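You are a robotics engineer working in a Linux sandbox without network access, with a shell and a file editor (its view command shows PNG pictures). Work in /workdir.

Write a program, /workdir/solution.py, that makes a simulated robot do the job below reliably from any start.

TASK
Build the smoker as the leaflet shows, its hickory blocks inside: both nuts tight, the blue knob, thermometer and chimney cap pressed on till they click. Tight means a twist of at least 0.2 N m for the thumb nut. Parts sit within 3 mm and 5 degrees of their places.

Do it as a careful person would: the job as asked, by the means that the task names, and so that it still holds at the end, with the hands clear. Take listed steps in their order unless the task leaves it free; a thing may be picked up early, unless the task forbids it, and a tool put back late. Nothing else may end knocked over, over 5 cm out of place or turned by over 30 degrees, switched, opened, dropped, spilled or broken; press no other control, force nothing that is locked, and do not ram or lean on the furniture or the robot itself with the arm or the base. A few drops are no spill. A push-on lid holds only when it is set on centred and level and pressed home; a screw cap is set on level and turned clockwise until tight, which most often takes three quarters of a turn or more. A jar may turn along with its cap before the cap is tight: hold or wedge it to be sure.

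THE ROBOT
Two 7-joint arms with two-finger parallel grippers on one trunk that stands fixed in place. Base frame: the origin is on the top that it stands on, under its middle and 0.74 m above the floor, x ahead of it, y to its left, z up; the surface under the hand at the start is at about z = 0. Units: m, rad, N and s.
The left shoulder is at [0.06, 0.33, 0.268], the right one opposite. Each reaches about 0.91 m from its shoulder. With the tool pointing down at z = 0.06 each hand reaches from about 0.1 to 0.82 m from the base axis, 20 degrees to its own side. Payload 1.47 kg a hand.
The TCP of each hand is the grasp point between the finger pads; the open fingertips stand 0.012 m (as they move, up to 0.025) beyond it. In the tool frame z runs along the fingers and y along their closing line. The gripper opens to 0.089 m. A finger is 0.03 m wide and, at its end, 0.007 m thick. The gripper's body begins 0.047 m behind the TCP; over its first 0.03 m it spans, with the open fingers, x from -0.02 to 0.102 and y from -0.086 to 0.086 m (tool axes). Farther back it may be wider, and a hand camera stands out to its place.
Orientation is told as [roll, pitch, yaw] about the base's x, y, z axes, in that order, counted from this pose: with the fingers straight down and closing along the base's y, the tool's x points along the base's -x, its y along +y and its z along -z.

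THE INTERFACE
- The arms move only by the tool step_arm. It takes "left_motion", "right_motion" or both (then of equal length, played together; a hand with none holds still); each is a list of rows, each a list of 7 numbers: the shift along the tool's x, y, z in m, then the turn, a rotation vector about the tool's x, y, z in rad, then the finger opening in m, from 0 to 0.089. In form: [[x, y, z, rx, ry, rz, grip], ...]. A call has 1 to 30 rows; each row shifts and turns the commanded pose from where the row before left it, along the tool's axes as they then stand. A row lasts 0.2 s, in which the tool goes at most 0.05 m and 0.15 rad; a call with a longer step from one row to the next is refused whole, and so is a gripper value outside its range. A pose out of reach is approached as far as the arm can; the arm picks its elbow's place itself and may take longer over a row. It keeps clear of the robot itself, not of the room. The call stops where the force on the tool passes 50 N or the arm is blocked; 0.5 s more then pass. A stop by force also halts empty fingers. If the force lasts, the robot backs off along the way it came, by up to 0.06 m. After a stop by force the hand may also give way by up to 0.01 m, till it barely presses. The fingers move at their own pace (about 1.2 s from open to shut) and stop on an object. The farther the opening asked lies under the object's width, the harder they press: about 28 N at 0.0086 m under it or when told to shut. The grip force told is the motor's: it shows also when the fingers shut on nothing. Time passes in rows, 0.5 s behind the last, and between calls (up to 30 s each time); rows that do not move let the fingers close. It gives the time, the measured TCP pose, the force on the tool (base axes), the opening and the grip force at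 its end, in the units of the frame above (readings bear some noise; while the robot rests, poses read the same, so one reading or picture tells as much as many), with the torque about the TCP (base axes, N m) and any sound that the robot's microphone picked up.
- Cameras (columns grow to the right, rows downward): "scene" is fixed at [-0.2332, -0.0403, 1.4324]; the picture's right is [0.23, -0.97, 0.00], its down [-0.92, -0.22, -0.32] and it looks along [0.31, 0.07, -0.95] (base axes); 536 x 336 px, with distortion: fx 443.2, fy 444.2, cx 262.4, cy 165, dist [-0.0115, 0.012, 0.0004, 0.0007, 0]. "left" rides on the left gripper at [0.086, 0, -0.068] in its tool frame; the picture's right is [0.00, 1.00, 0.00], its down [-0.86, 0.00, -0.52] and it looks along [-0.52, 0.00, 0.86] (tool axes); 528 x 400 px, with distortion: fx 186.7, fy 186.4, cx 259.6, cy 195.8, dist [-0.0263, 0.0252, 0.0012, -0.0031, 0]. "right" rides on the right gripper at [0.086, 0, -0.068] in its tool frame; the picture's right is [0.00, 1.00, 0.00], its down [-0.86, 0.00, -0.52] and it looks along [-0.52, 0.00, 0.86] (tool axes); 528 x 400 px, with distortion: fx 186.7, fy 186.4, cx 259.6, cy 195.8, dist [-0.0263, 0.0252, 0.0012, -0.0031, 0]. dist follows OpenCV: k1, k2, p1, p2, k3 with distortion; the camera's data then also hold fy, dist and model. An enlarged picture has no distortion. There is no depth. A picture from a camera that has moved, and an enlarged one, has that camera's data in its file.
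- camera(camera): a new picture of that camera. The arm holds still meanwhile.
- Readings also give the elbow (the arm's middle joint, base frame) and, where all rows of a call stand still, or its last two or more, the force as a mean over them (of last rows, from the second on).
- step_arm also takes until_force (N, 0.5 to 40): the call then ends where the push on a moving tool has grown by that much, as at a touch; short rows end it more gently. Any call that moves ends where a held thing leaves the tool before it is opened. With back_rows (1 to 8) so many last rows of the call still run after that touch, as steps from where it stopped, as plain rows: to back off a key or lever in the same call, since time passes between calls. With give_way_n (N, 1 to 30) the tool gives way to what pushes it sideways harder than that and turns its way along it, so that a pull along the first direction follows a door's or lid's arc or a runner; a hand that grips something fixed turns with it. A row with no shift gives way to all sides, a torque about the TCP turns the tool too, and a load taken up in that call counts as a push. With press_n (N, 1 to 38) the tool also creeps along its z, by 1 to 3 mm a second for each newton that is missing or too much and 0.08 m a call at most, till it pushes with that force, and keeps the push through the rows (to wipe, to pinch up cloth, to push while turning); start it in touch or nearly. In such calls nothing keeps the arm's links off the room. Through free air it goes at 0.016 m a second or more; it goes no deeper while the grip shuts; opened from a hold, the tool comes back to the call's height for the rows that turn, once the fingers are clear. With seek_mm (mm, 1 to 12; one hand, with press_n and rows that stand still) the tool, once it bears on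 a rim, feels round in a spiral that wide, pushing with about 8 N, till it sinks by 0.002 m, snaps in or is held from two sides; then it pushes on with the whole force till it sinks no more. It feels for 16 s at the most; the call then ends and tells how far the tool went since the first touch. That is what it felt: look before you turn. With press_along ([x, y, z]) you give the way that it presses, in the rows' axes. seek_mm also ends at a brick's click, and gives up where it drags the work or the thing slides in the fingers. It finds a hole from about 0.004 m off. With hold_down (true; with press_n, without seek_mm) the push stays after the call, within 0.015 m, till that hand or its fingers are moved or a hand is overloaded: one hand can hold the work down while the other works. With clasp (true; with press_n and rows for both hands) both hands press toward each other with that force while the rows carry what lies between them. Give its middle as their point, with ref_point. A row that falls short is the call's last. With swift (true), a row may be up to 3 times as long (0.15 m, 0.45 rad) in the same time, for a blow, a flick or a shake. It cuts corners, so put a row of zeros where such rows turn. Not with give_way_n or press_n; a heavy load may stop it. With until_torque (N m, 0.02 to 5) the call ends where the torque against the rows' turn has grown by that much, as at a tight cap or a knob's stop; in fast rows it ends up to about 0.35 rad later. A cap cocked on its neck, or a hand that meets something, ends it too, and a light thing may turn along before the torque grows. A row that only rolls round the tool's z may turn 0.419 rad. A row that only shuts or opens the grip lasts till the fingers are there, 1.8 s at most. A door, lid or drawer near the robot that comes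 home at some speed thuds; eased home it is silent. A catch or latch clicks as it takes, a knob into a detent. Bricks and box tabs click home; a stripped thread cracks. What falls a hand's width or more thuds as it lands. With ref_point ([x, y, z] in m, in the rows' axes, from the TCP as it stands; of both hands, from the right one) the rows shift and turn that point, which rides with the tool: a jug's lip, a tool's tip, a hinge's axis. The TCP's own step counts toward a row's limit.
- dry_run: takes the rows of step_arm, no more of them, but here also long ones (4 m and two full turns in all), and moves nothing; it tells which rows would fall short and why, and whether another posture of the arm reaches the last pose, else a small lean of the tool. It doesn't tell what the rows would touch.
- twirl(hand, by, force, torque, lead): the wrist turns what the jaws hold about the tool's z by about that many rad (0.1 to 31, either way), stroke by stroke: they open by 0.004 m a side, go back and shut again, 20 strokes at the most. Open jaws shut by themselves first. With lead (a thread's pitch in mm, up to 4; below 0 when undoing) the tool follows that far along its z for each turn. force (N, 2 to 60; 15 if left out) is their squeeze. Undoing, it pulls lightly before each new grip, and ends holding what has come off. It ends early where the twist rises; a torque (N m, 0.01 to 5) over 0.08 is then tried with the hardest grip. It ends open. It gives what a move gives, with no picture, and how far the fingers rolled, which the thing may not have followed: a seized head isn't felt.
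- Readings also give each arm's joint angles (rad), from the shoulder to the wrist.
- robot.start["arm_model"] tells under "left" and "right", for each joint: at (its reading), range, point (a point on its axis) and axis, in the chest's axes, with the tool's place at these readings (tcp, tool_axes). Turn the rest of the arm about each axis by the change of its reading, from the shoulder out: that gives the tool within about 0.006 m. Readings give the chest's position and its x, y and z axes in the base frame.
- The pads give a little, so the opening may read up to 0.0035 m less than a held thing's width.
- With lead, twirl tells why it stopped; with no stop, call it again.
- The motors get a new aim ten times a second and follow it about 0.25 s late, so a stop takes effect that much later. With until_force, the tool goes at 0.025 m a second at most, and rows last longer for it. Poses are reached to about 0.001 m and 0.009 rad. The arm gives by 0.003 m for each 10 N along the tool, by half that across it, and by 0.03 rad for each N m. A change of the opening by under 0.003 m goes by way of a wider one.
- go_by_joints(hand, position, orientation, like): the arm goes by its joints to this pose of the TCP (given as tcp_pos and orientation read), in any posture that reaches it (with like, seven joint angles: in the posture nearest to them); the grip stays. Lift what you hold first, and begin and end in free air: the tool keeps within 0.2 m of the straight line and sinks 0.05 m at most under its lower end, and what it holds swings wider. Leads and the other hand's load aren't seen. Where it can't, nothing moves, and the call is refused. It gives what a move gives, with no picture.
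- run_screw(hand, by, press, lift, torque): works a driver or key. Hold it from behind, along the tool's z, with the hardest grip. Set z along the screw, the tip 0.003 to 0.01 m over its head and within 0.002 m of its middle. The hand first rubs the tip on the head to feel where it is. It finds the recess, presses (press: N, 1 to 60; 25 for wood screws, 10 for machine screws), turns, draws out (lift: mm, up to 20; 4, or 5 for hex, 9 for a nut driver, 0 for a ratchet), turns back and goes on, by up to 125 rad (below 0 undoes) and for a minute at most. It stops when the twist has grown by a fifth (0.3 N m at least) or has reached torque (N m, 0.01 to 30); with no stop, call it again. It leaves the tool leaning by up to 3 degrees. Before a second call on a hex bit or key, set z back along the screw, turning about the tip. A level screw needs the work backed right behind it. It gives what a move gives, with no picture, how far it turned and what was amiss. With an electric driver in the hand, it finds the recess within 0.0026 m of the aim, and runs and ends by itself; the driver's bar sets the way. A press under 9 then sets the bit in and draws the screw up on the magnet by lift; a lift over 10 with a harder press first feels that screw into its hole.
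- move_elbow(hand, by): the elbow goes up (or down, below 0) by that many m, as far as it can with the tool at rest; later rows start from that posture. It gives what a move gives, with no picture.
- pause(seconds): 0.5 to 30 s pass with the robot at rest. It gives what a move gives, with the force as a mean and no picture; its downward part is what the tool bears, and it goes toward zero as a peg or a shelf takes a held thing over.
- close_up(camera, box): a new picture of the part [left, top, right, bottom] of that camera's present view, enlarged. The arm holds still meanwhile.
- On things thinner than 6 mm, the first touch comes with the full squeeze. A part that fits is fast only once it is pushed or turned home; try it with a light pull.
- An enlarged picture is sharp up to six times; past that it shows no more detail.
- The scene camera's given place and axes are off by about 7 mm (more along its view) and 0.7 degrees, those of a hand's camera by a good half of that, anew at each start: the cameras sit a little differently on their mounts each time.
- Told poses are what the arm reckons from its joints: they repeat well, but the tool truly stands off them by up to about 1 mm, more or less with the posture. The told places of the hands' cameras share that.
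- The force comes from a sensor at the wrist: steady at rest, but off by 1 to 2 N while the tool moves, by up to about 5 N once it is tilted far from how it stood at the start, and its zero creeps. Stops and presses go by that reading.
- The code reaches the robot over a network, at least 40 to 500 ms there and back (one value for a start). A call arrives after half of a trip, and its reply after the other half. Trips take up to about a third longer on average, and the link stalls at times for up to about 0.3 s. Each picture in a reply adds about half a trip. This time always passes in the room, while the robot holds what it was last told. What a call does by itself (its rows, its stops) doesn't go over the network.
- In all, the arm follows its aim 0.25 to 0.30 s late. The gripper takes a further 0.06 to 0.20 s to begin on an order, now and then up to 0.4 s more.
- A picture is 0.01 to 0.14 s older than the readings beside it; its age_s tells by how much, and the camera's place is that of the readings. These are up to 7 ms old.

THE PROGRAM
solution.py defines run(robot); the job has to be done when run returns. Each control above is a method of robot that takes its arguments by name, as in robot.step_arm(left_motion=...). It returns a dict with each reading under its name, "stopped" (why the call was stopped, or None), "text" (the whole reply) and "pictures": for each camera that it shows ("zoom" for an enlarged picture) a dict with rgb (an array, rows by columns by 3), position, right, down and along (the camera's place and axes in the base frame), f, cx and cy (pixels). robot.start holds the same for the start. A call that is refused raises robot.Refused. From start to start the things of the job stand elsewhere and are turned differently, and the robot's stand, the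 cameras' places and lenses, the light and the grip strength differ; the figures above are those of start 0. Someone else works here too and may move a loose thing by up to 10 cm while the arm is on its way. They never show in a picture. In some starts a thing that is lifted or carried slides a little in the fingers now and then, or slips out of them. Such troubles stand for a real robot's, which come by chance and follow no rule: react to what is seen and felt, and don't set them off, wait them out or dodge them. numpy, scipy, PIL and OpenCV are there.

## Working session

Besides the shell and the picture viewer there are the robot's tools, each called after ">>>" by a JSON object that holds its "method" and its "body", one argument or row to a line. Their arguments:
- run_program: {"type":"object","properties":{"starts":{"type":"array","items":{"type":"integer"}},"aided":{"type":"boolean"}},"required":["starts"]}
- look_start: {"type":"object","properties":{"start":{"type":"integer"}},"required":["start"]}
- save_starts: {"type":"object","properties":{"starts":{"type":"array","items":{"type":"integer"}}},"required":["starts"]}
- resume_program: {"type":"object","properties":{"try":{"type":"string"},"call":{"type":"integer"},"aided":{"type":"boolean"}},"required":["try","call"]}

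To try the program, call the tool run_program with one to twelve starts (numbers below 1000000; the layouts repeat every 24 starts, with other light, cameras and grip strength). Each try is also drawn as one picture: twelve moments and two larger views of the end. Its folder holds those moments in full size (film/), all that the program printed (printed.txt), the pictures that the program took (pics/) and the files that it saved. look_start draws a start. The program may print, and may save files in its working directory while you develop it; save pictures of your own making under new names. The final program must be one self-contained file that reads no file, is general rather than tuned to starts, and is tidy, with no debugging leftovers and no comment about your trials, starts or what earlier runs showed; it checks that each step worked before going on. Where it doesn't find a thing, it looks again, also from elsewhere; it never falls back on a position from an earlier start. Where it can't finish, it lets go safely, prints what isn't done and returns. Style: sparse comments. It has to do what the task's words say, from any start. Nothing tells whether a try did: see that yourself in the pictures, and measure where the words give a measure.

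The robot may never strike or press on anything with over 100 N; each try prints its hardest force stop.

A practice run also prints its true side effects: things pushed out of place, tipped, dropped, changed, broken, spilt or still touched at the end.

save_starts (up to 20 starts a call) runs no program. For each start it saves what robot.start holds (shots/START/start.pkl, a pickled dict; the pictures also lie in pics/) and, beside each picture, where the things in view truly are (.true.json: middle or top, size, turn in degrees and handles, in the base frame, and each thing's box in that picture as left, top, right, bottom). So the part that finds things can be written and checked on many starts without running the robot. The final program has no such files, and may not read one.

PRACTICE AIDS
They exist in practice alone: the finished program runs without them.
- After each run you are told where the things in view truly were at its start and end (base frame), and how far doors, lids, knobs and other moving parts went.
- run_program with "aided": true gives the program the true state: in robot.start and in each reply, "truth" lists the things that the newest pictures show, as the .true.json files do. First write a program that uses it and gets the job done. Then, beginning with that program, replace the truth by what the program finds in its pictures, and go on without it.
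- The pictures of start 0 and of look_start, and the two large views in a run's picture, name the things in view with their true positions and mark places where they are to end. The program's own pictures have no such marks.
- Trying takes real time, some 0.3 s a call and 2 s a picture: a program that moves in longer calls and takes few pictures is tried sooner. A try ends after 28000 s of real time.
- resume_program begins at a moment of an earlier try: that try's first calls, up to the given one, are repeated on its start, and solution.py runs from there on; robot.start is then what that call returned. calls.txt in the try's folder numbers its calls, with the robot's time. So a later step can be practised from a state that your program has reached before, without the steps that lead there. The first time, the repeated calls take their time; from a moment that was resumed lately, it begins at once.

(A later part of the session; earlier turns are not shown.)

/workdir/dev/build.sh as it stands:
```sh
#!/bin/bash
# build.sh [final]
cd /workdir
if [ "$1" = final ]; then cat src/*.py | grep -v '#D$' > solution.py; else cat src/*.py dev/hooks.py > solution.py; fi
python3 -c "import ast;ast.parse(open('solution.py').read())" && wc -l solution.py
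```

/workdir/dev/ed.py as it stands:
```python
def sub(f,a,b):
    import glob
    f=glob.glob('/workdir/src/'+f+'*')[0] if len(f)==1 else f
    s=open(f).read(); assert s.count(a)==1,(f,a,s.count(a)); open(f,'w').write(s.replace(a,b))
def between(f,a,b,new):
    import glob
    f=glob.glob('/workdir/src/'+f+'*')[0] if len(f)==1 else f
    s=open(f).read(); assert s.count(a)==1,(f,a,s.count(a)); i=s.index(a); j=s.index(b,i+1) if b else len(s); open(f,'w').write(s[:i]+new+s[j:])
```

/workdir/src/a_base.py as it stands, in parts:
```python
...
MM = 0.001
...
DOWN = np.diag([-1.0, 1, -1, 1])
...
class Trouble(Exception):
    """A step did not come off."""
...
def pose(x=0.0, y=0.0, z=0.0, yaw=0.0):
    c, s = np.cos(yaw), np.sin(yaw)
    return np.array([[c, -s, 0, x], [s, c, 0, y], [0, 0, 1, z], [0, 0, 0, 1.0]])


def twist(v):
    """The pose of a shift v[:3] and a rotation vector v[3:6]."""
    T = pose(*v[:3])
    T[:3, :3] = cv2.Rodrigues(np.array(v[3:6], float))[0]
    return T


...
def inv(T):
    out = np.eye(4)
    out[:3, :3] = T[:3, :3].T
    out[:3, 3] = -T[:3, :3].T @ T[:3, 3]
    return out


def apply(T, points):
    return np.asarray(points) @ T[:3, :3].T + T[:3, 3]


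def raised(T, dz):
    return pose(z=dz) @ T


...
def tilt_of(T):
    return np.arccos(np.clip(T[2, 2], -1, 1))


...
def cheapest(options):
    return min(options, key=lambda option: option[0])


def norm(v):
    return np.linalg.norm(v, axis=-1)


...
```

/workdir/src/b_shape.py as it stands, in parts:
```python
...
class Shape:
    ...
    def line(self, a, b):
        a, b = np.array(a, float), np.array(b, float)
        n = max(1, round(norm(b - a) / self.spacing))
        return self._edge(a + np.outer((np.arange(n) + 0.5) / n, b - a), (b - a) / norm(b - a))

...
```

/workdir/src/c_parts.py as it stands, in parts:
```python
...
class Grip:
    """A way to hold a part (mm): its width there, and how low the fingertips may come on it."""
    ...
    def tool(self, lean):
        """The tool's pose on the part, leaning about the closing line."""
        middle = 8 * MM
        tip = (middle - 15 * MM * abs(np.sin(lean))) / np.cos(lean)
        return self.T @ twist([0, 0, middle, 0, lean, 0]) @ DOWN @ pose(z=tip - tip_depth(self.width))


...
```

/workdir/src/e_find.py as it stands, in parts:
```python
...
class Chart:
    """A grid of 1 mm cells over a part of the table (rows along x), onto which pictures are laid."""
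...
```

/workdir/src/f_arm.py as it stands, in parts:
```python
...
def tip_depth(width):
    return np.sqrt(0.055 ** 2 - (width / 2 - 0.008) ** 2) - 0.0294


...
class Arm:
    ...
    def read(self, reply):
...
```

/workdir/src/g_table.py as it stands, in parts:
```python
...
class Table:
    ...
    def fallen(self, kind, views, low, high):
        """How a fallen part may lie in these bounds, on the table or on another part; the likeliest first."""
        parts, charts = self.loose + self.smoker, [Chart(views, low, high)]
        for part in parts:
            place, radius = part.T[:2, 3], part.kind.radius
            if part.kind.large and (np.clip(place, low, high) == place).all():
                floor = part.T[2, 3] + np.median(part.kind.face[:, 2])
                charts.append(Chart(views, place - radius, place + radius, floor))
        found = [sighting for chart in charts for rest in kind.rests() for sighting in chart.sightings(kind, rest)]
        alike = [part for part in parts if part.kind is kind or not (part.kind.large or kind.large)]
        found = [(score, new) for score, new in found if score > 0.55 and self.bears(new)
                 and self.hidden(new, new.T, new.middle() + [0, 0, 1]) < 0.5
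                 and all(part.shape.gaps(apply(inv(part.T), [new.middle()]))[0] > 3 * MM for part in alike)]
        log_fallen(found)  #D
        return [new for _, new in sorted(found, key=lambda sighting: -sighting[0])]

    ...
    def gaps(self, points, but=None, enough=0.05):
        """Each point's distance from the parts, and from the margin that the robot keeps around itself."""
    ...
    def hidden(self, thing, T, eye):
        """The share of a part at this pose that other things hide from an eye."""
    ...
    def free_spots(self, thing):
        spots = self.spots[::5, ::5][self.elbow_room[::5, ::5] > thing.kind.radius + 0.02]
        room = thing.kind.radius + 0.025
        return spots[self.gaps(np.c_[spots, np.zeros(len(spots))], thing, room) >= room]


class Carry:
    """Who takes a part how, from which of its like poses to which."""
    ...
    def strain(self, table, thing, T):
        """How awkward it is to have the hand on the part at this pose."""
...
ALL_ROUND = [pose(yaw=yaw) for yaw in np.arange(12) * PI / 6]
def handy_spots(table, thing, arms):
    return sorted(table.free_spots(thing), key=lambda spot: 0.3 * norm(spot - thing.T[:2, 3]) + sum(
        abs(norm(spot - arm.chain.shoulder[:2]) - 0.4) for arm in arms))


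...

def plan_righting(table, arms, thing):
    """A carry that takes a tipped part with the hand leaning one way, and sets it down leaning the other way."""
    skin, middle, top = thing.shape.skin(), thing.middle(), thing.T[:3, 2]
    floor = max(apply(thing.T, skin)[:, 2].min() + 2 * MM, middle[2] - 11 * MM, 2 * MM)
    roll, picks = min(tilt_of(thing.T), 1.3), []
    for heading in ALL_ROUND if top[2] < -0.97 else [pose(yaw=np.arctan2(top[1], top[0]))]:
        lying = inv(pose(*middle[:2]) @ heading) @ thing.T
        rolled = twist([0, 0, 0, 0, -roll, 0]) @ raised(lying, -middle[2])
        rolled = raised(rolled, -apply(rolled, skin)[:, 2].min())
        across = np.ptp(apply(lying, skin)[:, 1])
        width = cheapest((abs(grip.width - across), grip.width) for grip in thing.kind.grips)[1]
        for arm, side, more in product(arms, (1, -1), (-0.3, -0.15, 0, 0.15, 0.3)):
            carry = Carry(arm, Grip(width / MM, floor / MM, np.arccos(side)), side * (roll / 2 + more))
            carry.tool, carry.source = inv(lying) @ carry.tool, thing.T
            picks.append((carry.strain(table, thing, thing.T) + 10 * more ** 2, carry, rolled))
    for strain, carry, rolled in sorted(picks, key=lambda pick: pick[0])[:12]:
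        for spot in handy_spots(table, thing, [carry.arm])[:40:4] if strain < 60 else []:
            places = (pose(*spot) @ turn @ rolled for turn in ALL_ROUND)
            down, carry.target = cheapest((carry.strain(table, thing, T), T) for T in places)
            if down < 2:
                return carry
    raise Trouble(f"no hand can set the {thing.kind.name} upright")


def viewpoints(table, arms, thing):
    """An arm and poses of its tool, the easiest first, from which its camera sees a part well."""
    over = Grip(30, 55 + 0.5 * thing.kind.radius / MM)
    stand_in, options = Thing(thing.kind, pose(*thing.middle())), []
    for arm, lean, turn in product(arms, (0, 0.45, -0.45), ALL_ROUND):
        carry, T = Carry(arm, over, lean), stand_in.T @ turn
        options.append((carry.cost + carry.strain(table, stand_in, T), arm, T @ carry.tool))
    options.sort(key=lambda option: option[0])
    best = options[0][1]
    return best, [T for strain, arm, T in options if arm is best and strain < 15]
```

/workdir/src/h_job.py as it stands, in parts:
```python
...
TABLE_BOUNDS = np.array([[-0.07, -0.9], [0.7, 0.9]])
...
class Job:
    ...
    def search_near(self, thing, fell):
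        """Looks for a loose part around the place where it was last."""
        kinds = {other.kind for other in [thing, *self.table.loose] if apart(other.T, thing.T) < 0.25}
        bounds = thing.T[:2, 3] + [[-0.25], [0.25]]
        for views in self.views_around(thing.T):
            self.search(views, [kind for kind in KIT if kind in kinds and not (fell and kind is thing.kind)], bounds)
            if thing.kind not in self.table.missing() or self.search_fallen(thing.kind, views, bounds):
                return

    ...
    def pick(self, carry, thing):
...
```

```bash
cd /workdir && cat src/b_shape.py src/d_view.py dev/hooks.py
```

```text
# ---------------------------------------------------------------- shapes

class Shape:
    """Solids and their edges in a part's own frame; built in mm, kept in m."""

    def __init__(self, spacing=4.0):
        self.spacing, self.round = spacing, False
        self.boxes = np.zeros((0, 2, 3))
        self.drums = np.zeros((0, 5))
        self.points = np.zeros((0, 3))
        self.tangents = np.zeros((0, 3))

    def _edge(self, points, tangents):
        self.points = np.vstack([self.points, points * MM])
        self.tangents = np.vstack([self.tangents, np.broadcast_to(tangents, points.shape)])
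        return self

    def line(self, a, b):
        a, b = np.array(a, float), np.array(b, float)
        n = max(1, round(norm(b - a) / self.spacing))
        return self._edge(a + np.outer((np.arange(n) + 0.5) / n, b - a), (b - a) / norm(b - a))

    def outline(self, corners, z):
        for a, b in zip(corners, np.roll(corners, 1, axis=0)):
            self.line([*a, z], [*b, z])
        return self

    def rect(self, sx, sy, z, x=0, y=0):
        return self.outline(corners_of(sx, sy) + [x, y], z)

    def ring(self, d, z, x=0, y=0):
        a = np.linspace(0, 2 * PI, max(16, round(PI * d / self.spacing)), endpoint=False)
        c, s = np.cos(a), np.sin(a)
        return self._edge(np.c_[x + d / 2 * c, y + d / 2 * s, z + 0 * a], np.c_[-s, c, 0 * a])

    def prism(self, corners, z0, z1):
        for corner in corners:
            self.line([*corner, z0], [*corner, z1])
        return self.outline(corners, z0).outline(corners, z1)

    def solid(self, sx, sy, z0, z1, x=0, y=0):
        box = np.array([[[x - sx / 2, y - sy / 2, z0], [x + sx / 2, y + sy / 2, z1]]])
        self.boxes = np.vstack([self.boxes, box * MM])
        return self

    def box(self, sx, sy, z0, z1, x=0, y=0):
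        return self.solid(sx, sy, z0, z1, x, y).prism(corners_of(sx, sy) + [x, y], z0, z1)

    def walls(self, sx, sy, thick, z0, z1):
        for side in (-1, 1):
            self.solid(sx, thick, z0, z1, y=side * (sy - thick) / 2)
            self.solid(thick, sy, z0, z1, x=side * (sx - thick) / 2)
        return self.rect(sx - 2 * thick, sy - 2 * thick, z1)

    def tray(self, sx, sy, thick, z0, z1):
        return self.walls(sx, sy, thick, z0, z1).prism(corners_of(sx, sy), z0, z1)

    def barrel(self, d, z0, z1, x=0, y=0):
        self.drums = np.vstack([self.drums, np.array([x, y, d / 2, z0, z1]) * MM])
        return self

    def drum(self, d, z0, z1, x=0, y=0):
        return self.barrel(d, z0, z1, x, y).ring(d, z0, x, y).ring(d, z1, x, y)

    def add(self, other, shift):
        self.boxes = np.vstack([self.boxes, other.boxes + shift])
        self.drums = np.vstack([self.drums, other.drums + shift[[0, 1, 2, 2, 2]] * [1, 1, 0, 1, 1]])
        return self._edge((other.points + shift) / MM, other.tangents)

    def reach(self):
        return np.r_[norm(abs(self.boxes).max(1)[:, :2]), norm(self.drums[:, :2]) + self.drums[:, 2]].max()

    def top(self):
        return np.r_[self.boxes[:, 1, 2], self.drums[:, 4]].max()

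    def heights(self, xy):
        """The height of the topmost solid at each place, or -1."""
        inside = ((xy[:, None] >= self.boxes[:, 0, :2]) & (xy[:, None] <= self.boxes[:, 1, :2])).all(-1)
        within = norm(xy[:, None] - self.drums[:, :2]) <= self.drums[:, 2]
        return np.where(np.c_[inside, within], np.r_[self.boxes[:, 1, 2], self.drums[:, 4]], -1).max(1)

    def gaps(self, points):
        """Each point's distance from the solids and from all that lies under them; below 0 inside."""
        out = np.maximum(self.boxes[:, 0, :2] - points[:, None, :2], points[:, None, :2] - self.boxes[:, 1, :2])
        beside = np.c_[norm(np.maximum(out, 0)) + np.minimum(out.max(-1), 0),
                       norm(points[:, None, :2] - self.drums[:, :2]) - self.drums[:, 2]]
        above = points[:, 2:] - np.r_[self.boxes[:, 1, 2], self.drums[:, 4]]
        return (np.hypot(np.maximum(beside, 0), np.maximum(above, 0)) + np.minimum(np.maximum(beside, above), 0)).min(1)

    def skin(self):
        """Points spread over the faces of the boxes and the rims of the drums, and the edge points."""
        points, turn = [self.points], np.arange(12) * PI / 6
        for low, high in self.boxes:
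            counts = np.clip((high - low) / (7 * MM), 1, 7).astype(int) + 1
            grid = np.stack(np.meshgrid(*map(np.linspace, low, high, counts)), -1).reshape(-1, 3)
            points.append(grid[((grid == low) | (grid == high)).any(1)])
        for x, y, r, *ends in self.drums:
            points += [np.c_[x + r * np.cos(turn), y + r * np.sin(turn), z + 0 * turn] for z in ends]
        return np.vstack(points)

    def edges_from(self, eye):
        """The edges that an eye sees, with the flanks of round solids."""
        points, tangents = [self.points], [self.tangents]
        for x, y, r, z0, z1 in self.drums:
            away = np.hypot(eye[0] - x, eye[1] - y)
            if away < 1.5 * r:
                continue
            n = max(2, round((z1 - z0) / MM / min(self.spacing, 2.5)))
            z = z0 + (z1 - z0) * (np.arange(n) + 0.5) / n
            for side in (-1, 1):
                a = np.arctan2(eye[1] - y, eye[0] - x) + side * np.arccos(r / away)
                points.append(np.c_[np.full(n, x + r * np.cos(a)), np.full(n, y + r * np.sin(a)), z])
                tangents.append(np.tile([0, 0, 1.0], (n, 1)))
        points, tangents = np.vstack(points), np.vstack(tangents)
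        seen = ~self.hides(points, eye)
        return points[seen], tangents[seen]

    def hides(self, points, eye, skin=0.15 * MM):
        rays = eye - points + 1e-9
        hidden = np.zeros(len(points), bool)
        for low, high in self.boxes:
            a, b = (low + skin - points) / rays, (high - skin - points) / rays
            hidden |= np.maximum(np.minimum(a, b).max(1), 0) < np.minimum(np.maximum(a, b).min(1), 1)
        flat = (rays[:, :2] ** 2).sum(1)
        for x, y, r, z0, z1 in self.drums:
            off = points[:, :2] - [x, y]
            mid = -(off * rays[:, :2]).sum(1) / flat
            half = np.sqrt(np.maximum(mid ** 2 - ((off ** 2).sum(1) - (r - skin) ** 2) / flat, 0))
            a, b = (z0 + skin - points[:, 2]) / rays[:, 2], (z1 - skin - points[:, 2]) / rays[:, 2]
            first = np.maximum(np.maximum(mid - half, np.minimum(a, b)), 0)
            hidden |= first < np.minimum(np.minimum(mid + half, np.maximum(a, b)), 1)
        return hidden


def corners_of(sx, sy):
    return np.array([[1, 1], [-1, 1], [-1, -1], [1, -1]]) * [sx / 2, sy / 2]


# ---------------------------------------------------------------- fitting shapes to pictures

class View:
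    """A picture without distortion, its camera's pose, and the things (shape, pose) that hide parts of it."""

    def __init__(self, picture, T, blinds=(), wood=None):
        self.f = np.array([picture["f"], picture.get("fy", picture["f"])])
        self.centre = np.array([picture["cx"], picture["cy"]]) - PIXEL_SHIFT
        self.T, self.blinds, self.wood = T, list(blinds), wood
        self.rgb = np.ascontiguousarray(picture["rgb"], np.uint8)
        self.size = np.array(self.rgb.shape[1::-1])
        if picture.get("dist") is not None:
            K = np.array([[self.f[0], 0, self.centre[0]], [0, self.f[1], self.centre[1]], [0, 0, 1]])
            maps = cv2.initUndistortRectifyMap(K, np.array(picture["dist"], float), None, K,
                                               tuple(self.size.tolist()), cv2.CV_32FC1)
            self.rgb = cv2.remap(self.rgb, *maps, cv2.INTER_CUBIC, borderMode=cv2.BORDER_REPLICATE)
        # Brightness, redness and yellowness, on a log scale so that exposure drops out of differences.
        mix = np.float32([[0.33, 0.34, 0.33], [1.2, -1.2, 0], [0.5, 0.5, -1]])
        self.tone = cv2.GaussianBlur(np.log(self.rgb + np.float32(25)) @ mix.T, (0, 0), 0.6)

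    def project(self, points):
        q = apply(inv(self.T), points)
        depth = np.maximum(q[..., 2], 1e-3)
        return q[..., :2] / depth[..., None] * self.f + self.centre, depth

    def shows(self, points, others=()):
        uv, _ = self.project(points)
        seen = ((uv > 2) & (uv < self.size - 3)).all(1)
        for shape, T in [*self.blinds, *others]:
            back = inv(T)
            seen[seen] = ~shape.hides(apply(back, points[seen]), apply(back, self.T[:3, 3]))
        return seen

    def tones(self, uv):
        return cv2.remap(self.tone, uv.astype(np.float32), None, cv2.INTER_LINEAR, borderMode=cv2.BORDER_REPLICATE)


class Traces:
    """For each visible edge point of a shape, the picture's edges that cross its normal nearby."""

    def __init__(self, view, shape, T, reach, others=()):
        points, tangents = shape.edges_from(apply(inv(T), view.T[:3, 3]))
        uv, depth = view.project(apply(T, points))
        along = (view.project(apply(T, points + tangents * 1e-4))[0] - uv) / 1e-4
        scale = view.f[0] / depth
        keep = view.shows(apply(T, points), others) & (norm(along) > 0.25 * scale)
        self.view, self.points, self.scale = view, points[keep], scale[keep]
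        if not keep.any():
            return
        uv, along = uv[keep], along[keep] / norm(along[keep])[:, None]
        self.normals = along[:, ::-1] * [1, -1]
        zoom = np.median(self.scale)
        steps = np.arange(-int(reach * zoom) - 5, int(reach * zoom) + 6)
        lines = uv[:, None] + steps[:, None] * self.normals[:, None]
        spread = np.clip(0.3 * MM * zoom, 0.6, 1.5)
        profile = sum(view.tones(lines + k * spread * along[:, None]) for k in range(-2, 3)) / 5
        blur = np.clip(0.15 * MM * zoom, 0.6, 1.4)
        slope = norm(ndimage.gaussian_filter1d(profile, blur, axis=1, order=1)) * np.hypot(blur, 0.8)
        left, mid, right = slope[:, :-2], slope[:, 1:-1], slope[:, 2:]
        peaks = np.where((mid > left) & (mid >= right), mid, 0)
        places = steps[1:-1] + np.clip((right - left) / np.maximum(2 * (2 * mid - left - right), 1e-6), -0.5, 0.5)
        best = np.argsort(-peaks, axis=1)[:, :10]
        strength = np.take_along_axis(peaks, best, 1)
        self.weights = strength ** 3 / (strength ** 3 + 0.016 ** 3) * (0.7 + 0.3 * strength / (strength + 0.06))
        self.places = np.take_along_axis(places, best, 1) + (uv * self.normals).sum(1)[:, None]

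    def expected(self, T):
        return (self.view.project(apply(T, self.points))[0] * self.normals).sum(1)

    def slopes(self, T):
        here = self.expected(T)
        return np.stack([(self.expected(T @ twist(step)) - here) / 1e-5 for step in np.eye(6) * 1e-5], 1)

    def matches(self, T, blur):
        """Each point's distance to its likely edge (px), that edge's support, and the tolerance used (px)."""
        sigma = np.maximum(blur * self.scale, 0.7)
        off = self.places - self.expected(T)[:, None]
        near = self.weights * np.exp(-0.5 * (off / sigma[:, None]) ** 2)
        return (near * off).sum(1) / (near.sum(1) + 1e-9), near.max(1), sigma

    def scores(self, T, moves, blur):
        """The support for each of many small moves of the shape."""
        shifts = np.rint(2 * self.slopes(T) @ moves.T).astype(int)
        span = abs(shifts).max()
        off = (self.places - self.expected(T)[:, None])[:, :, None] - np.arange(-span, span + 1) / 2
        sigma = np.maximum(blur * self.scale, 0.7)[:, None, None]
        table = (self.weights[:, :, None] * np.exp(-0.5 * (off / sigma) ** 2)).max(1)
        return np.take_along_axis(table, shifts + span, 1).sum(0)


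def trace(views, shape, T, reach, others=()):
    found = (Traces(view, shape, T, reach, others) for view in views)
    return [t for t in found if len(t.points)]


def own_moves(shape, T, moves):
    """Small moves (rows) along and about the base's axes, in a part's own; a round part's spin is left out."""
    return (np.reshape(moves, (-1, 3)) @ T[:3, :3]).reshape(-1, 6) * [1, 1, 1, 1, 1, not shape.round]


def scan(shape, T, views, spans, others=()):
    """The best pose on a grid of small moves; the rows of spans are the largest moves either way."""
    spans = own_moves(shape, T, spans)
    reaches = np.array([norm(span[:3] + np.cross(span[3:], shape.points)).max() for span in spans])
    step = max(reaches[0] / 8, 0.3 * MM)
    counts = 2 * np.minimum(np.ceil(reaches / step - 0.1), 8).astype(int) + 1
    moves = np.stack(np.meshgrid(*(np.linspace(-1, 1, n) for n in counts)), -1).reshape(-1, len(spans)) @ spans
    traces = trace(views, shape, T, 1.2 * reaches[0] + reaches[-1], others)
    if not traces:
        return T
    return T @ twist(moves[np.argmax(sum(t.scores(T, moves, 0.7 * step) for t in traces))])


def level_moves(reach, turn):
    return np.diag([reach, reach, 0, 0, 0, turn])[[0, 1, 5]]


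def slide(shape, T, views, reach, turn, others=()):
    return scan(shape, T, views, level_moves(reach, turn), others)


def settle(shape, T, views, freedom, others=(), blurs=(0.6, 0.3, 0.15)):
    """Draws a nearly right pose onto the edges; the rows of freedom are the moves allowed, at their likely size."""
    freedom, gone = own_moves(shape, T, freedom), np.zeros(len(freedom))
    for blur in np.array(blurs) * MM:
        traces = trace(views, shape, T, 4 * blur, others)
        for _ in range(6):
            H, g = np.eye(len(freedom)), -gone
            for t in traces:
                off, near, sigma = t.matches(T, blur)
                J, weight = t.slopes(T) @ freedom.T, near / (near + 0.15) / sigma ** 2
                H, g = H + J.T @ (J * weight[:, None]), g + J.T @ (weight * off)
            step = np.linalg.solve(H, g)
            T, gone = T @ twist(step @ freedom), gone + step
    return T


def evidence(shape, T, views, blur=0.35 * MM):
    """The spots of the pictures that show the shape's edges less those that do not; edges that coincide count once."""
    total = 0
    for t in trace(views, shape, T, 3 * blur):
        uv = t.view.project(apply(T, t.points))[0]
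        crowd = np.maximum(1 - norm(uv[:, None] - uv) / (shape.spacing * MM * t.scale[:, None]), 0).sum(1)
        total += ((t.matches(T, blur)[1] - 0.3) / crowd).sum()
    return total


def support(shape, T, views, others=(), blur=0.35 * MM):
    """How well the pictures bear out the shape's edges at this pose, from 0 to 1."""
    near = [t.matches(T, blur)[1] for t in trace(views, shape, T, 3 * blur, others)]
    return sum(n.sum() for n in near) / max(sum(len(n) for n in near), 12)


def calibrate(shape, T, views, guess):
    """A camera's correction from its views all round a part on the table, the part's pose, and each view's support."""
    told, error = [view.T for view in views], np.r_[untwist(guess), 0, 0, 0]
    views = [copy(view) for view in views]

    def corrected(error):
        for view, pose_told in zip(views, told):
            view.T = pose_told @ twist(error[:6])
        return T @ pose(*error[6:8], 0, error[8])

    for reach in (16 * MM, 5 * MM, 2 * MM):
        expected, sightings = corrected(error), []
        for view in views:
            seen = slide(shape, expected, [view], reach, 2.5 * reach)
            seen = settle(shape, seen, [view], reach * np.diag([1, 1, 0.5, 1, 1, 2]), blurs=(1.5, 0.7, 0.3, 0.15))
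            points = shape.edges_from(apply(inv(seen), view.T[:3, 3]))[0]
            points = points[view.shows(apply(seen, points))][::8]
            sightings.append((view, points, view.project(apply(seen, points))[0]))

        def misfit(error):
            expected = corrected(error)
            off = [(view.project(apply(expected, points))[0] - uv).ravel() for view, points, uv in sightings]
            return np.concatenate([*off, error / 0.01])

        error = least_squares(misfit, error, loss="soft_l1", x_scale=0.01).x
    found = corrected(error)
    return twist(error[:6]), found, np.array([support(shape, found, [view]) for view in views])


import pickle, time, os, re
from PIL import Image
np.set_printoptions(suppress=True, linewidth=250, precision=2)
DEV = dict(n=0, calls=0, t=0.0, t0=time.time(), job=None)
OPT = eval(open('/workdir/dev/opt.txt').read())
def log(*a):
    print('[%d %.0f %.0f]' % (DEV['calls'], DEV['t'], time.time() - DEV['t0']), *[np.round(x, 1) if isinstance(x, np.ndarray) and abs(x).max(initial=0) > 2 else round(float(x), 3) if isinstance(x, (float, np.floating)) else x for x in a], file=open('log.txt', 'a'))
def said(arm):
    return [l.replace("the force on the tool changed by as much as was asked; the commanded pose now lies on the row's line, as far along as the tool got", 'F') for l in arm.text.split('\n') if l and not l.startswith(('left', 'right', 'chest', 'time', 'head pan'))]
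class Counting:
    def __init__(s, r): s.r = r; s.start = r.start; s.Refused = r.Refused
    def __getattr__(s, n):
        def f(**k):
            DEV['calls'] += 1
            r = getattr(s.r, n)(**k); DEV['t'] = r.get('time_s', DEV['t'])
            if n in ('step_arm', 'go_by_joints') and (re.search('thud|crack|slid|left the', r['text']) or r['stopped'] and not ('until_force' in k or 'press_n' in k)): log('NOTE', [l for l in r['text'].split('\n') if l and not l.startswith(('left', 'right', 'chest', 'time', 'head pan'))])
            return r
        return f
def overlay(v, items, scale=1):
    im = v.rgb.copy()
    for shape, T in items:
        for t in trace([v], shape, T, 0.001):
            uv = v.project(apply(T, t.points))[0]; n = t.matches(T, 0.00035)[1]
            for q, k in zip(uv, n): cv2.circle(im, (int(q[0] * 16), int(q[1] * 16)), 16, (0, 255, 0) if k > 0.4 else (255, 0, 255), -1, cv2.LINE_AA, 4)
    return im
def pack(v): return dict(rgb=v.rgb, f=v.f, centre=v.centre, T=v.T, wood=v.wood, blinds=[(s.boxes, s.drums, T) for s, T in v.blinds])
def log_views(views):
    DEV['n'] += 1
    pickle.dump([pack(v) for v in views], open('views%03d.pkl' % DEV['n'], 'wb'))
    if views: Image.fromarray(np.hstack([v.rgb for v in views])).save('views%03d.jpg' % DEV['n'], quality=90)
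def log_refusal(arm, T, refusal):
    log('REFUSED', arm.side, refusal, 'from', untwist(arm.T @ DOWN) / MM, 'to', untwist(T @ DOWN) / MM, [a.q.round(2).tolist() for a in DEV['job'].arms], arm.chain.solve(T).round(2).tolist())
def log_fit(tag, thing, T, views, *more):
    DEV['n'] += 1; name = 'fit%03d_%s_%s' % (DEV['n'], tag, thing.kind.name.replace(' ', '_'))
    log(' ', name, untwist(inv(thing.T) @ T) / MM, 'sup', support(thing.shape, T, views), *(more or ('col', off_colour(thing.kind, T, views))))
    Image.fromarray(overlay(views[-1], [(thing.shape, T)])).save(name + '.jpg', quality=90)
    pickle.dump(dict(views=[pack(v) for v in views], T0=thing.T, T=T, kind=thing.kind.name, arms=[(a.side, a.T, a.width, a.hold if a.load else None) for a in DEV['job'].arms]), open(name + '.pkl', 'wb'))
def log_search(job, sightings):
    things = job.table.loose + job.table.smoker
    log('search', ' '.join('%s %.2f' % (t.kind.name, s) for s, t in sightings if t in things), '| rest', ' '.join('%s %.2f' % (t.kind.name, s) for s, t in sorted(sightings, key=lambda x: -x[0]) if t not in things and s > 0.7 and not any(o.covers(t) or t.covers(o) for o in things)), '| missing', [k.name for k in job.table.missing()])
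def log_fallen(found):
    log('fallen', ' | '.join('%.2f (%.0f %.0f %.0f) %.0f' % (s, *t.middle() / MM, np.degrees(tilt_of(t.T))) for s, t in sorted(found, key=lambda x: -x[0])[:6]))
def log_close(thing, fits, T, views):
    DEV['n'] += 1; name = 'close%03d_%s' % (DEV['n'], thing.kind.name.replace(' ', '_'))
    log('CLOSE', name, apply(T, thing.kind.middle) / MM, 'tilt', np.degrees(tilt_of(T)), 'sup', support(thing.shape, T, views), 'hue', off_hue(thing.kind, T, views), len(views), [(round(np.degrees(tilt_of(f))), round(evidence(thing.shape, f, views))) for f in fits])
    if views: Image.fromarray(np.hstack([overlay(v, [(thing.shape, T)]) for v in views])).save(name + '.jpg', quality=90)
    pickle.dump(dict(views=[pack(v) for v in views], T0=thing.T, T=T, fits=fits, kind=thing.kind.name), open(name + '.pkl', 'wb'))
def drop_hook(job, arm, at_seat=False):
    n = len(job.table.smoker) - 1; d = OPT.get('drop', {}).get(n)
    if not d or (d[0] == 'seat') != at_seat: return
    del OPT['drop'][n]
    if at_seat: arm.glide(pose(*d[1:]) @ arm.aim)
    else:
        x, y, z, lean = d
        if x is None: x, y = handy_spots(job.table, arm.load, [arm])[0]
        c = Carry(arm, arm.carry.grip, lean); T = c.easiest(job.table, arm.load, pose(x, y, z), ALL_ROUND)[1]
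        job.travel(arm, T @ c.tool)
    arm.fingers(arm.carry.opening); arm.fingers(0); log('EV dropped', arm.T[:3, 3] / MM); job.went(arm)
def log_explored(job, views):
    pickle.dump([pack(v) for v in views], open('survey.pkl', 'wb'))
def log_plan(job, thing, c, direct):
    log('PLAN', thing.kind.name, thing.T[:2, 3].round(3).tolist(), c.arm.side, 'lean', round(np.degrees(c.lean)), 'w', c.grip.width, 'direct' if direct else 'RELAY', c.strain(job.table, thing, c.source), c.strain(job.table, thing, c.target))
def step_hook(job):
    t = job.table; n = len(t.smoker) - 1
    pickle.dump(dict(calls=DEV['calls'], loose=[(x.kind.name, x.T) for x in t.loose], smoker=[(x.kind.name, x.T) for x in t.smoker], hills=t.hills, room=t.elbow_room, bare=t.bare,
                     arms=[{k: getattr(a, k) for k in ('aim', 'opening', 'shift', 'correction', 'mount', 'wood', 'calibrated')} for a in job.arms]), open('state%02d.pkl' % n, 'wb'))
    log('STEP', n)
    if n >= OPT.get('stop', 99): raise SystemExit
def start_hook(job):
    DEV['job'] = job
    job.robot = Counting(job.robot)
    for a in job.arms: a.robot = job.robot
    if job.robot.start.get('time_s', 1) > 0.5:
        s = pickle.load(open(OPT['state'], 'rb')); K = {k.name: k for k in KIT}; t = job.table
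        t.loose = [Thing(K[n], T) for n, T in s['loose']]; t.smoker = [Thing(K[n], T) for n, T in s['smoker']]; t.hills, t.elbow_room, t.bare = s['hills'], s['room'], s['bare']
        for a, d in zip(job.arms, s['arms']): a.__dict__.update(d)
        job.explore = lambda: None; DEV['calls'] += s['calls'] + 1
    return job
plain_run = run
def run(robot):
    if robot.start.get('time_s', 1) > 0.5:
        first = pickle.load(open(os.path.dirname(OPT['state']) + '/first.pkl', 'rb'))
        robot.start = {**robot.pause(seconds=0.5), 'arm_model': first['arm_model'], 'pictures': first['pictures']}
    pickle.dump({k: robot.start[k] for k in ('arm_model', 'pictures')}, open('first.pkl', 'wb'))
    try: plain_run(robot)
    except SystemExit: pass
    except Exception:
        import traceback; log('CRASH', traceback.format_exc()); print('crashed')
```

```bash
cd /workdir && cat dev/ed.py && cp -r src dev/src_022 && python3 - <<'E'
exec(open('dev/ed.py').read())
sub('c','''        """The tool's pose on the part, leaning about the closing line."""
        middle = 8 * MM
        tip = (middle - 15 * MM * abs(np.sin(lean))) / np.cos(lean)
        return self.T @ twist([0, 0, middle, 0, lean, 0]) @ DOWN @ pose(z=tip - tip_depth(self.width))
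''','''        """The tool's pose on the part, leaning about the closing line; far over, the fingers' low corners grip."""
        rise = 15 * MM * abs(np.sin(lean))
        beyond = (rise - 5 * MM) / np.tan(lean) if rise > 5 * MM else 0
        return self.T @ twist([-beyond, 0, rise, 0, lean, 0]) @ DOWN @ pose(z=-tip_depth(self.width))
''')
sub('g','''    return sorted(table.free_spots(thing), key=lambda spot: 0.3 * norm(spot - thing.T[:2, 3]) + sum(
        abs(norm(spot - arm.chain.shoulder[:2]) - 0.4) for arm in arms))
''','''    def trouble(spot):
        stretch = sum(abs(norm(spot - arm.chain.shoulder[:2]) - 0.4) for arm in arms)
        return stretch + 0.3 * norm(spot - thing.T[:2, 3]) + 2 * max(0.25 - spot[0], 0)

    return sorted(table.free_spots(thing), key=trouble)
''')
between('g','def plan_righting','def viewpoints','''def plan_righting(table, arms, thing):
    """A carry that takes a tipped part with the hand leaning one way, and sets it down leaning the other way."""
    skin, middle, top = thing.shape.skin(), thing.middle(), thing.T[:3, 2]
    floor, picks = max(apply(thing.T, skin)[:, 2].min() + 2 * MM, middle[2] - 11 * MM, 2 * MM), []
    for heading in ALL_ROUND if top[2] < -0.97 else [pose(yaw=np.arctan2(top[1], top[0]))]:
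        lying = inv(pose(*middle[:2]) @ heading) @ thing.T
        across = np.ptp(apply(lying, skin)[:, 1])
        width = cheapest((abs(grip.width - across), grip.width) for grip in thing.kind.grips)[1]
        for arm, side, lean in product(arms, (1, -1), (-0.4, 0, 0.2, 0.4, 0.55, 0.7, 0.85)):
            carry = Carry(arm, Grip(width / MM, floor / MM, np.arccos(side)), side * lean)
            carry.tool, carry.source = inv(lying) @ carry.tool, thing.T
            wanted = min(tilt_of(thing.T), 1.3)
            roll = min(wanted, lean + 0.75)
            rolled = twist([0, 0, 0, 0, -roll, 0]) @ raised(lying, -middle[2])
            cost = carry.strain(table, thing, thing.T) + 12 * (wanted - roll) + 4 * abs(lean - 0.4 * roll)
            picks.append((cost, carry, raised(rolled, -apply(rolled, skin)[:, 2].min())))
    best = (60, None, None)
    for cost, carry, rolled in sorted(picks, key=lambda pick: pick[0])[:12]:
        for spot in handy_spots(table, thing, [carry.arm])[:40:4]:
            if best[0] > cost + 2:
                places = (pose(*spot) @ turn @ rolled for turn in ALL_ROUND)
                best = cheapest([best, *((cost + carry.strain(table, thing, T), carry, T) for T in places)])
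    _, carry, target = best
    if not carry:
        raise Trouble(f"no hand can set the {thing.kind.name} upright")
    carry.target = target
    return carry


''')
sub('g','''        parts, charts = self.loose + self.smoker, [Chart(views, low, high)]
''','''        parts, charts = self.loose + self.smoker, [Chart(views, low, high)]
''')
sub('g','''                 and self.hidden(new, new.T, new.middle() + [0, 0, 1]) < 0.5
''','''                 and self.hidden(new, new.T, new.middle() + [0, 0, 1]) < 0.5
                 and all(shape.gaps(apply(inv(T), [new.middle()]))[0] > 20 * MM for shape, T in self.fixtures)
''')
sub('h','''        bounds = thing.T[:2, 3] + [[-0.25], [0.25]]
''','''        bounds = np.clip(thing.T[:2, 3] + [[-0.25], [0.25]], *TABLE_BOUNDS)
''')
E
python3 dev/undef.py; grep -n "def viewpoints" -B3 -A3 src/g_table.py; grep -h "slipped out\|SLID" runs/019*/log.txt runs/021*/log.txt | cut -c1-220
```

```text
def sub(f,a,b):
    import glob
    f=glob.glob('/workdir/src/'+f+'*')[0] if len(f)==1 else f
    s=open(f).read(); assert s.count(a)==1,(f,a,s.count(a)); open(f,'w').write(s.replace(a,b))
def between(f,a,b,new):
    import glob
    f=glob.glob('/workdir/src/'+f+'*')[0] if len(f)==1 else f
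    s=open(f).read(); assert s.count(a)==1,(f,a,s.count(a)); i=s.index(a); j=s.index(b,i+1) if b else len(s); open(f,'w').write(s[:i]+new+s[j:])
unused set()
attrs never read {'__getattr__'}
attrs never set {'LOW', 'HIGH', 'CELL'}
long lines []
223-    return carry
224-
225-
226:def viewpoints(table, arms, thing):
227-    """An arm and poses of its tool, the easiest first, from which its camera sees a part well."""
228-    over = Grip(30, 55 + 0.5 * thing.kind.radius / MM)
229-    stand_in, options = Thing(thing.kind, pose(*thing.middle())), []
[497 821 1187] SLID [ -0.6  -0.6  -1.8 -12.1   8.3   6. ]
[240 358 536] SLID [  0.1   0.1   0.5   0.  -26.4   4.3]
[455 997 1588] SLID [  1.8  -0.3  -1.2   0.  -27.6   0. ]
[247 426 625] SLID [ -0.3   7.6   0.6 218.    0.5  -6. ]
[101 168 319] SLID [ -0.   -0.1   0.9  -0.1 -75.   -3.5]
[119 191 345] SLID [   0.7    0.1    0.5    0.1 -113.2    6.1]
[214 334 521] SLID [-0.5 -0.1  1.9 -0.  19.3 -0.6]
[233 361 557] TROUBLE the body slipped out of the fingers [] [ 478.1 -208.5  143.1]
[330 495 743] SLID [  0.1  -0.8  -5.6 -19.5   0.1   6.9]
[391 582 886] SLID [-0.1  0.1 -3.8  0.  -1.9  4. ]
[476 1014 1623] SLID [ -0.1  -0.1   2.3   0.  -35.1   0. ]
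[171 278 422] SLID [  0.9   0.9   0.6  -0.3 -18.6   1.2]
[227 360 529] SLID [-0.3  1.  -6.  13.7  0.   1. ]
[245 389 572] SLID [ -0.3  -0.2  -7.2 -12.5  -0.    0.7]
[83 146 297] SLID [-0.1  0.1 -5.7 -0.  -1.9  0.5]
[174 276 444] SLID [ 0.6  0.2 -5.8  0.3 -9.4 -0.2]
[231 357 558] SLID [  0.2   1.5  -5.2   3.2  -0.  -10. ]
[293 455 694] TROUBLE the spacer slipped out of the fingers ['stopped in row 3 (left hand): the held thing left the tool; the commanded pose is now the measured one'] [114.3 157.9  77.9]
[215 371 554] SLID [  1.1   0.2  -6.1  -0.2 -19.3   3.6]
[237 407 605] SLID [-0.7 -0.  -6.3 -0.  -3.   0.1]
[290 487 719] SLID [  0.6   6.6  12.2 -35.1  -0.3 -11.2]
[454 1053 1663] SLID [  1.7  -0.2  -1.1   0.  -24.4   0. ]
[58 122 267] SLID [-1.1 -0.1  1.7  0.  85.5 -0. ]
[141 241 572] SLID [ -5.6  -0.   12.   74.6 634.1 -67.2]
[157 262 613] SLID [  12.6    0.8    0.1   -6.2 -155.1   99.1]
[220 346 710] SLID [ -0.3  15.3   0.1 535.8  -1.9  -4.2]
[238 380 786] SLID [ -0.8  10.1 -15.2 372.6  -0.3 -16.1]
[249 402 834] TROUBLE the body slipped out of the fingers ['the left upper arm leant on something, up to 43 N', 'hardest press of base, trunk or arm so far: 51 N', 'stops so far: 1, the hardest at 55 N', 'stopped (left h
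[164 252 537] SLID [ 0.4  0.1 -2.4  0.  -8.2 -1.6]
[289 476 900] SLID [ 0.1 -0.   0.6 -5.3 -0.1 -0.6]
[298 498 961] SLID [ 0.2  0.8  1.1  0.7  0.2 -2.9]
[343 567 1067] SLID [-0.1  0.2  0.8 -4.5  0.2  1.5]
[306 604 1036] SLID [-0.3 -0.3 -4.6  9.4  0.1  0.1]
[330 651 1092] SLID [ -0.5  -0.2  -2.6 -15.    1.6  30.5]
[475 1252 2104] TROUBLE the pipe slipped out of the fingers [] [419.9  13.2 184. ]
[143 247 545] SLID [  1.1   0.2  -2.7   1.  -31.9  17.6]
[162 277 586] SLID [  0.8  -0.1  -3.8  -0.5 -33.3   0.3]
[186 314 639] SLID [  0.   14.7  -2.8 501.1  -0.7  -2.6]
[226 370 744] SLID [ -1.3   3.6  -4.2 573.6   4.  -27.5]
[234 381 781] SLID [-0.2  1.8  0.8 -0.5  0.   3.1]
[274 433 874] SLID [-0.6  0.  -3.5 -9.1  0.1  2.9]
[279 441 892] SLID [-0.1 -0.4 -4.6  0.6  0.1  4.4]
[253 456 879] SLID [ 0.4 -0.9  1.6  4.9  0.1  0.5]
[231 366 709] SLID [ -5.5  -0.2   1.3   0.1 -18.3  -3.4]
[298 455 850] SLID [ 0.4  0.3  0.8 -2.2 -0.  -1.2]
```

```bash
cd /workdir && cp dev/opt.txt dev/opt_drop1.txt && echo '{}' > dev/opt.txt && dev/build.sh && cp -r src dev/src_023
```

```text
1810 solution.py
```

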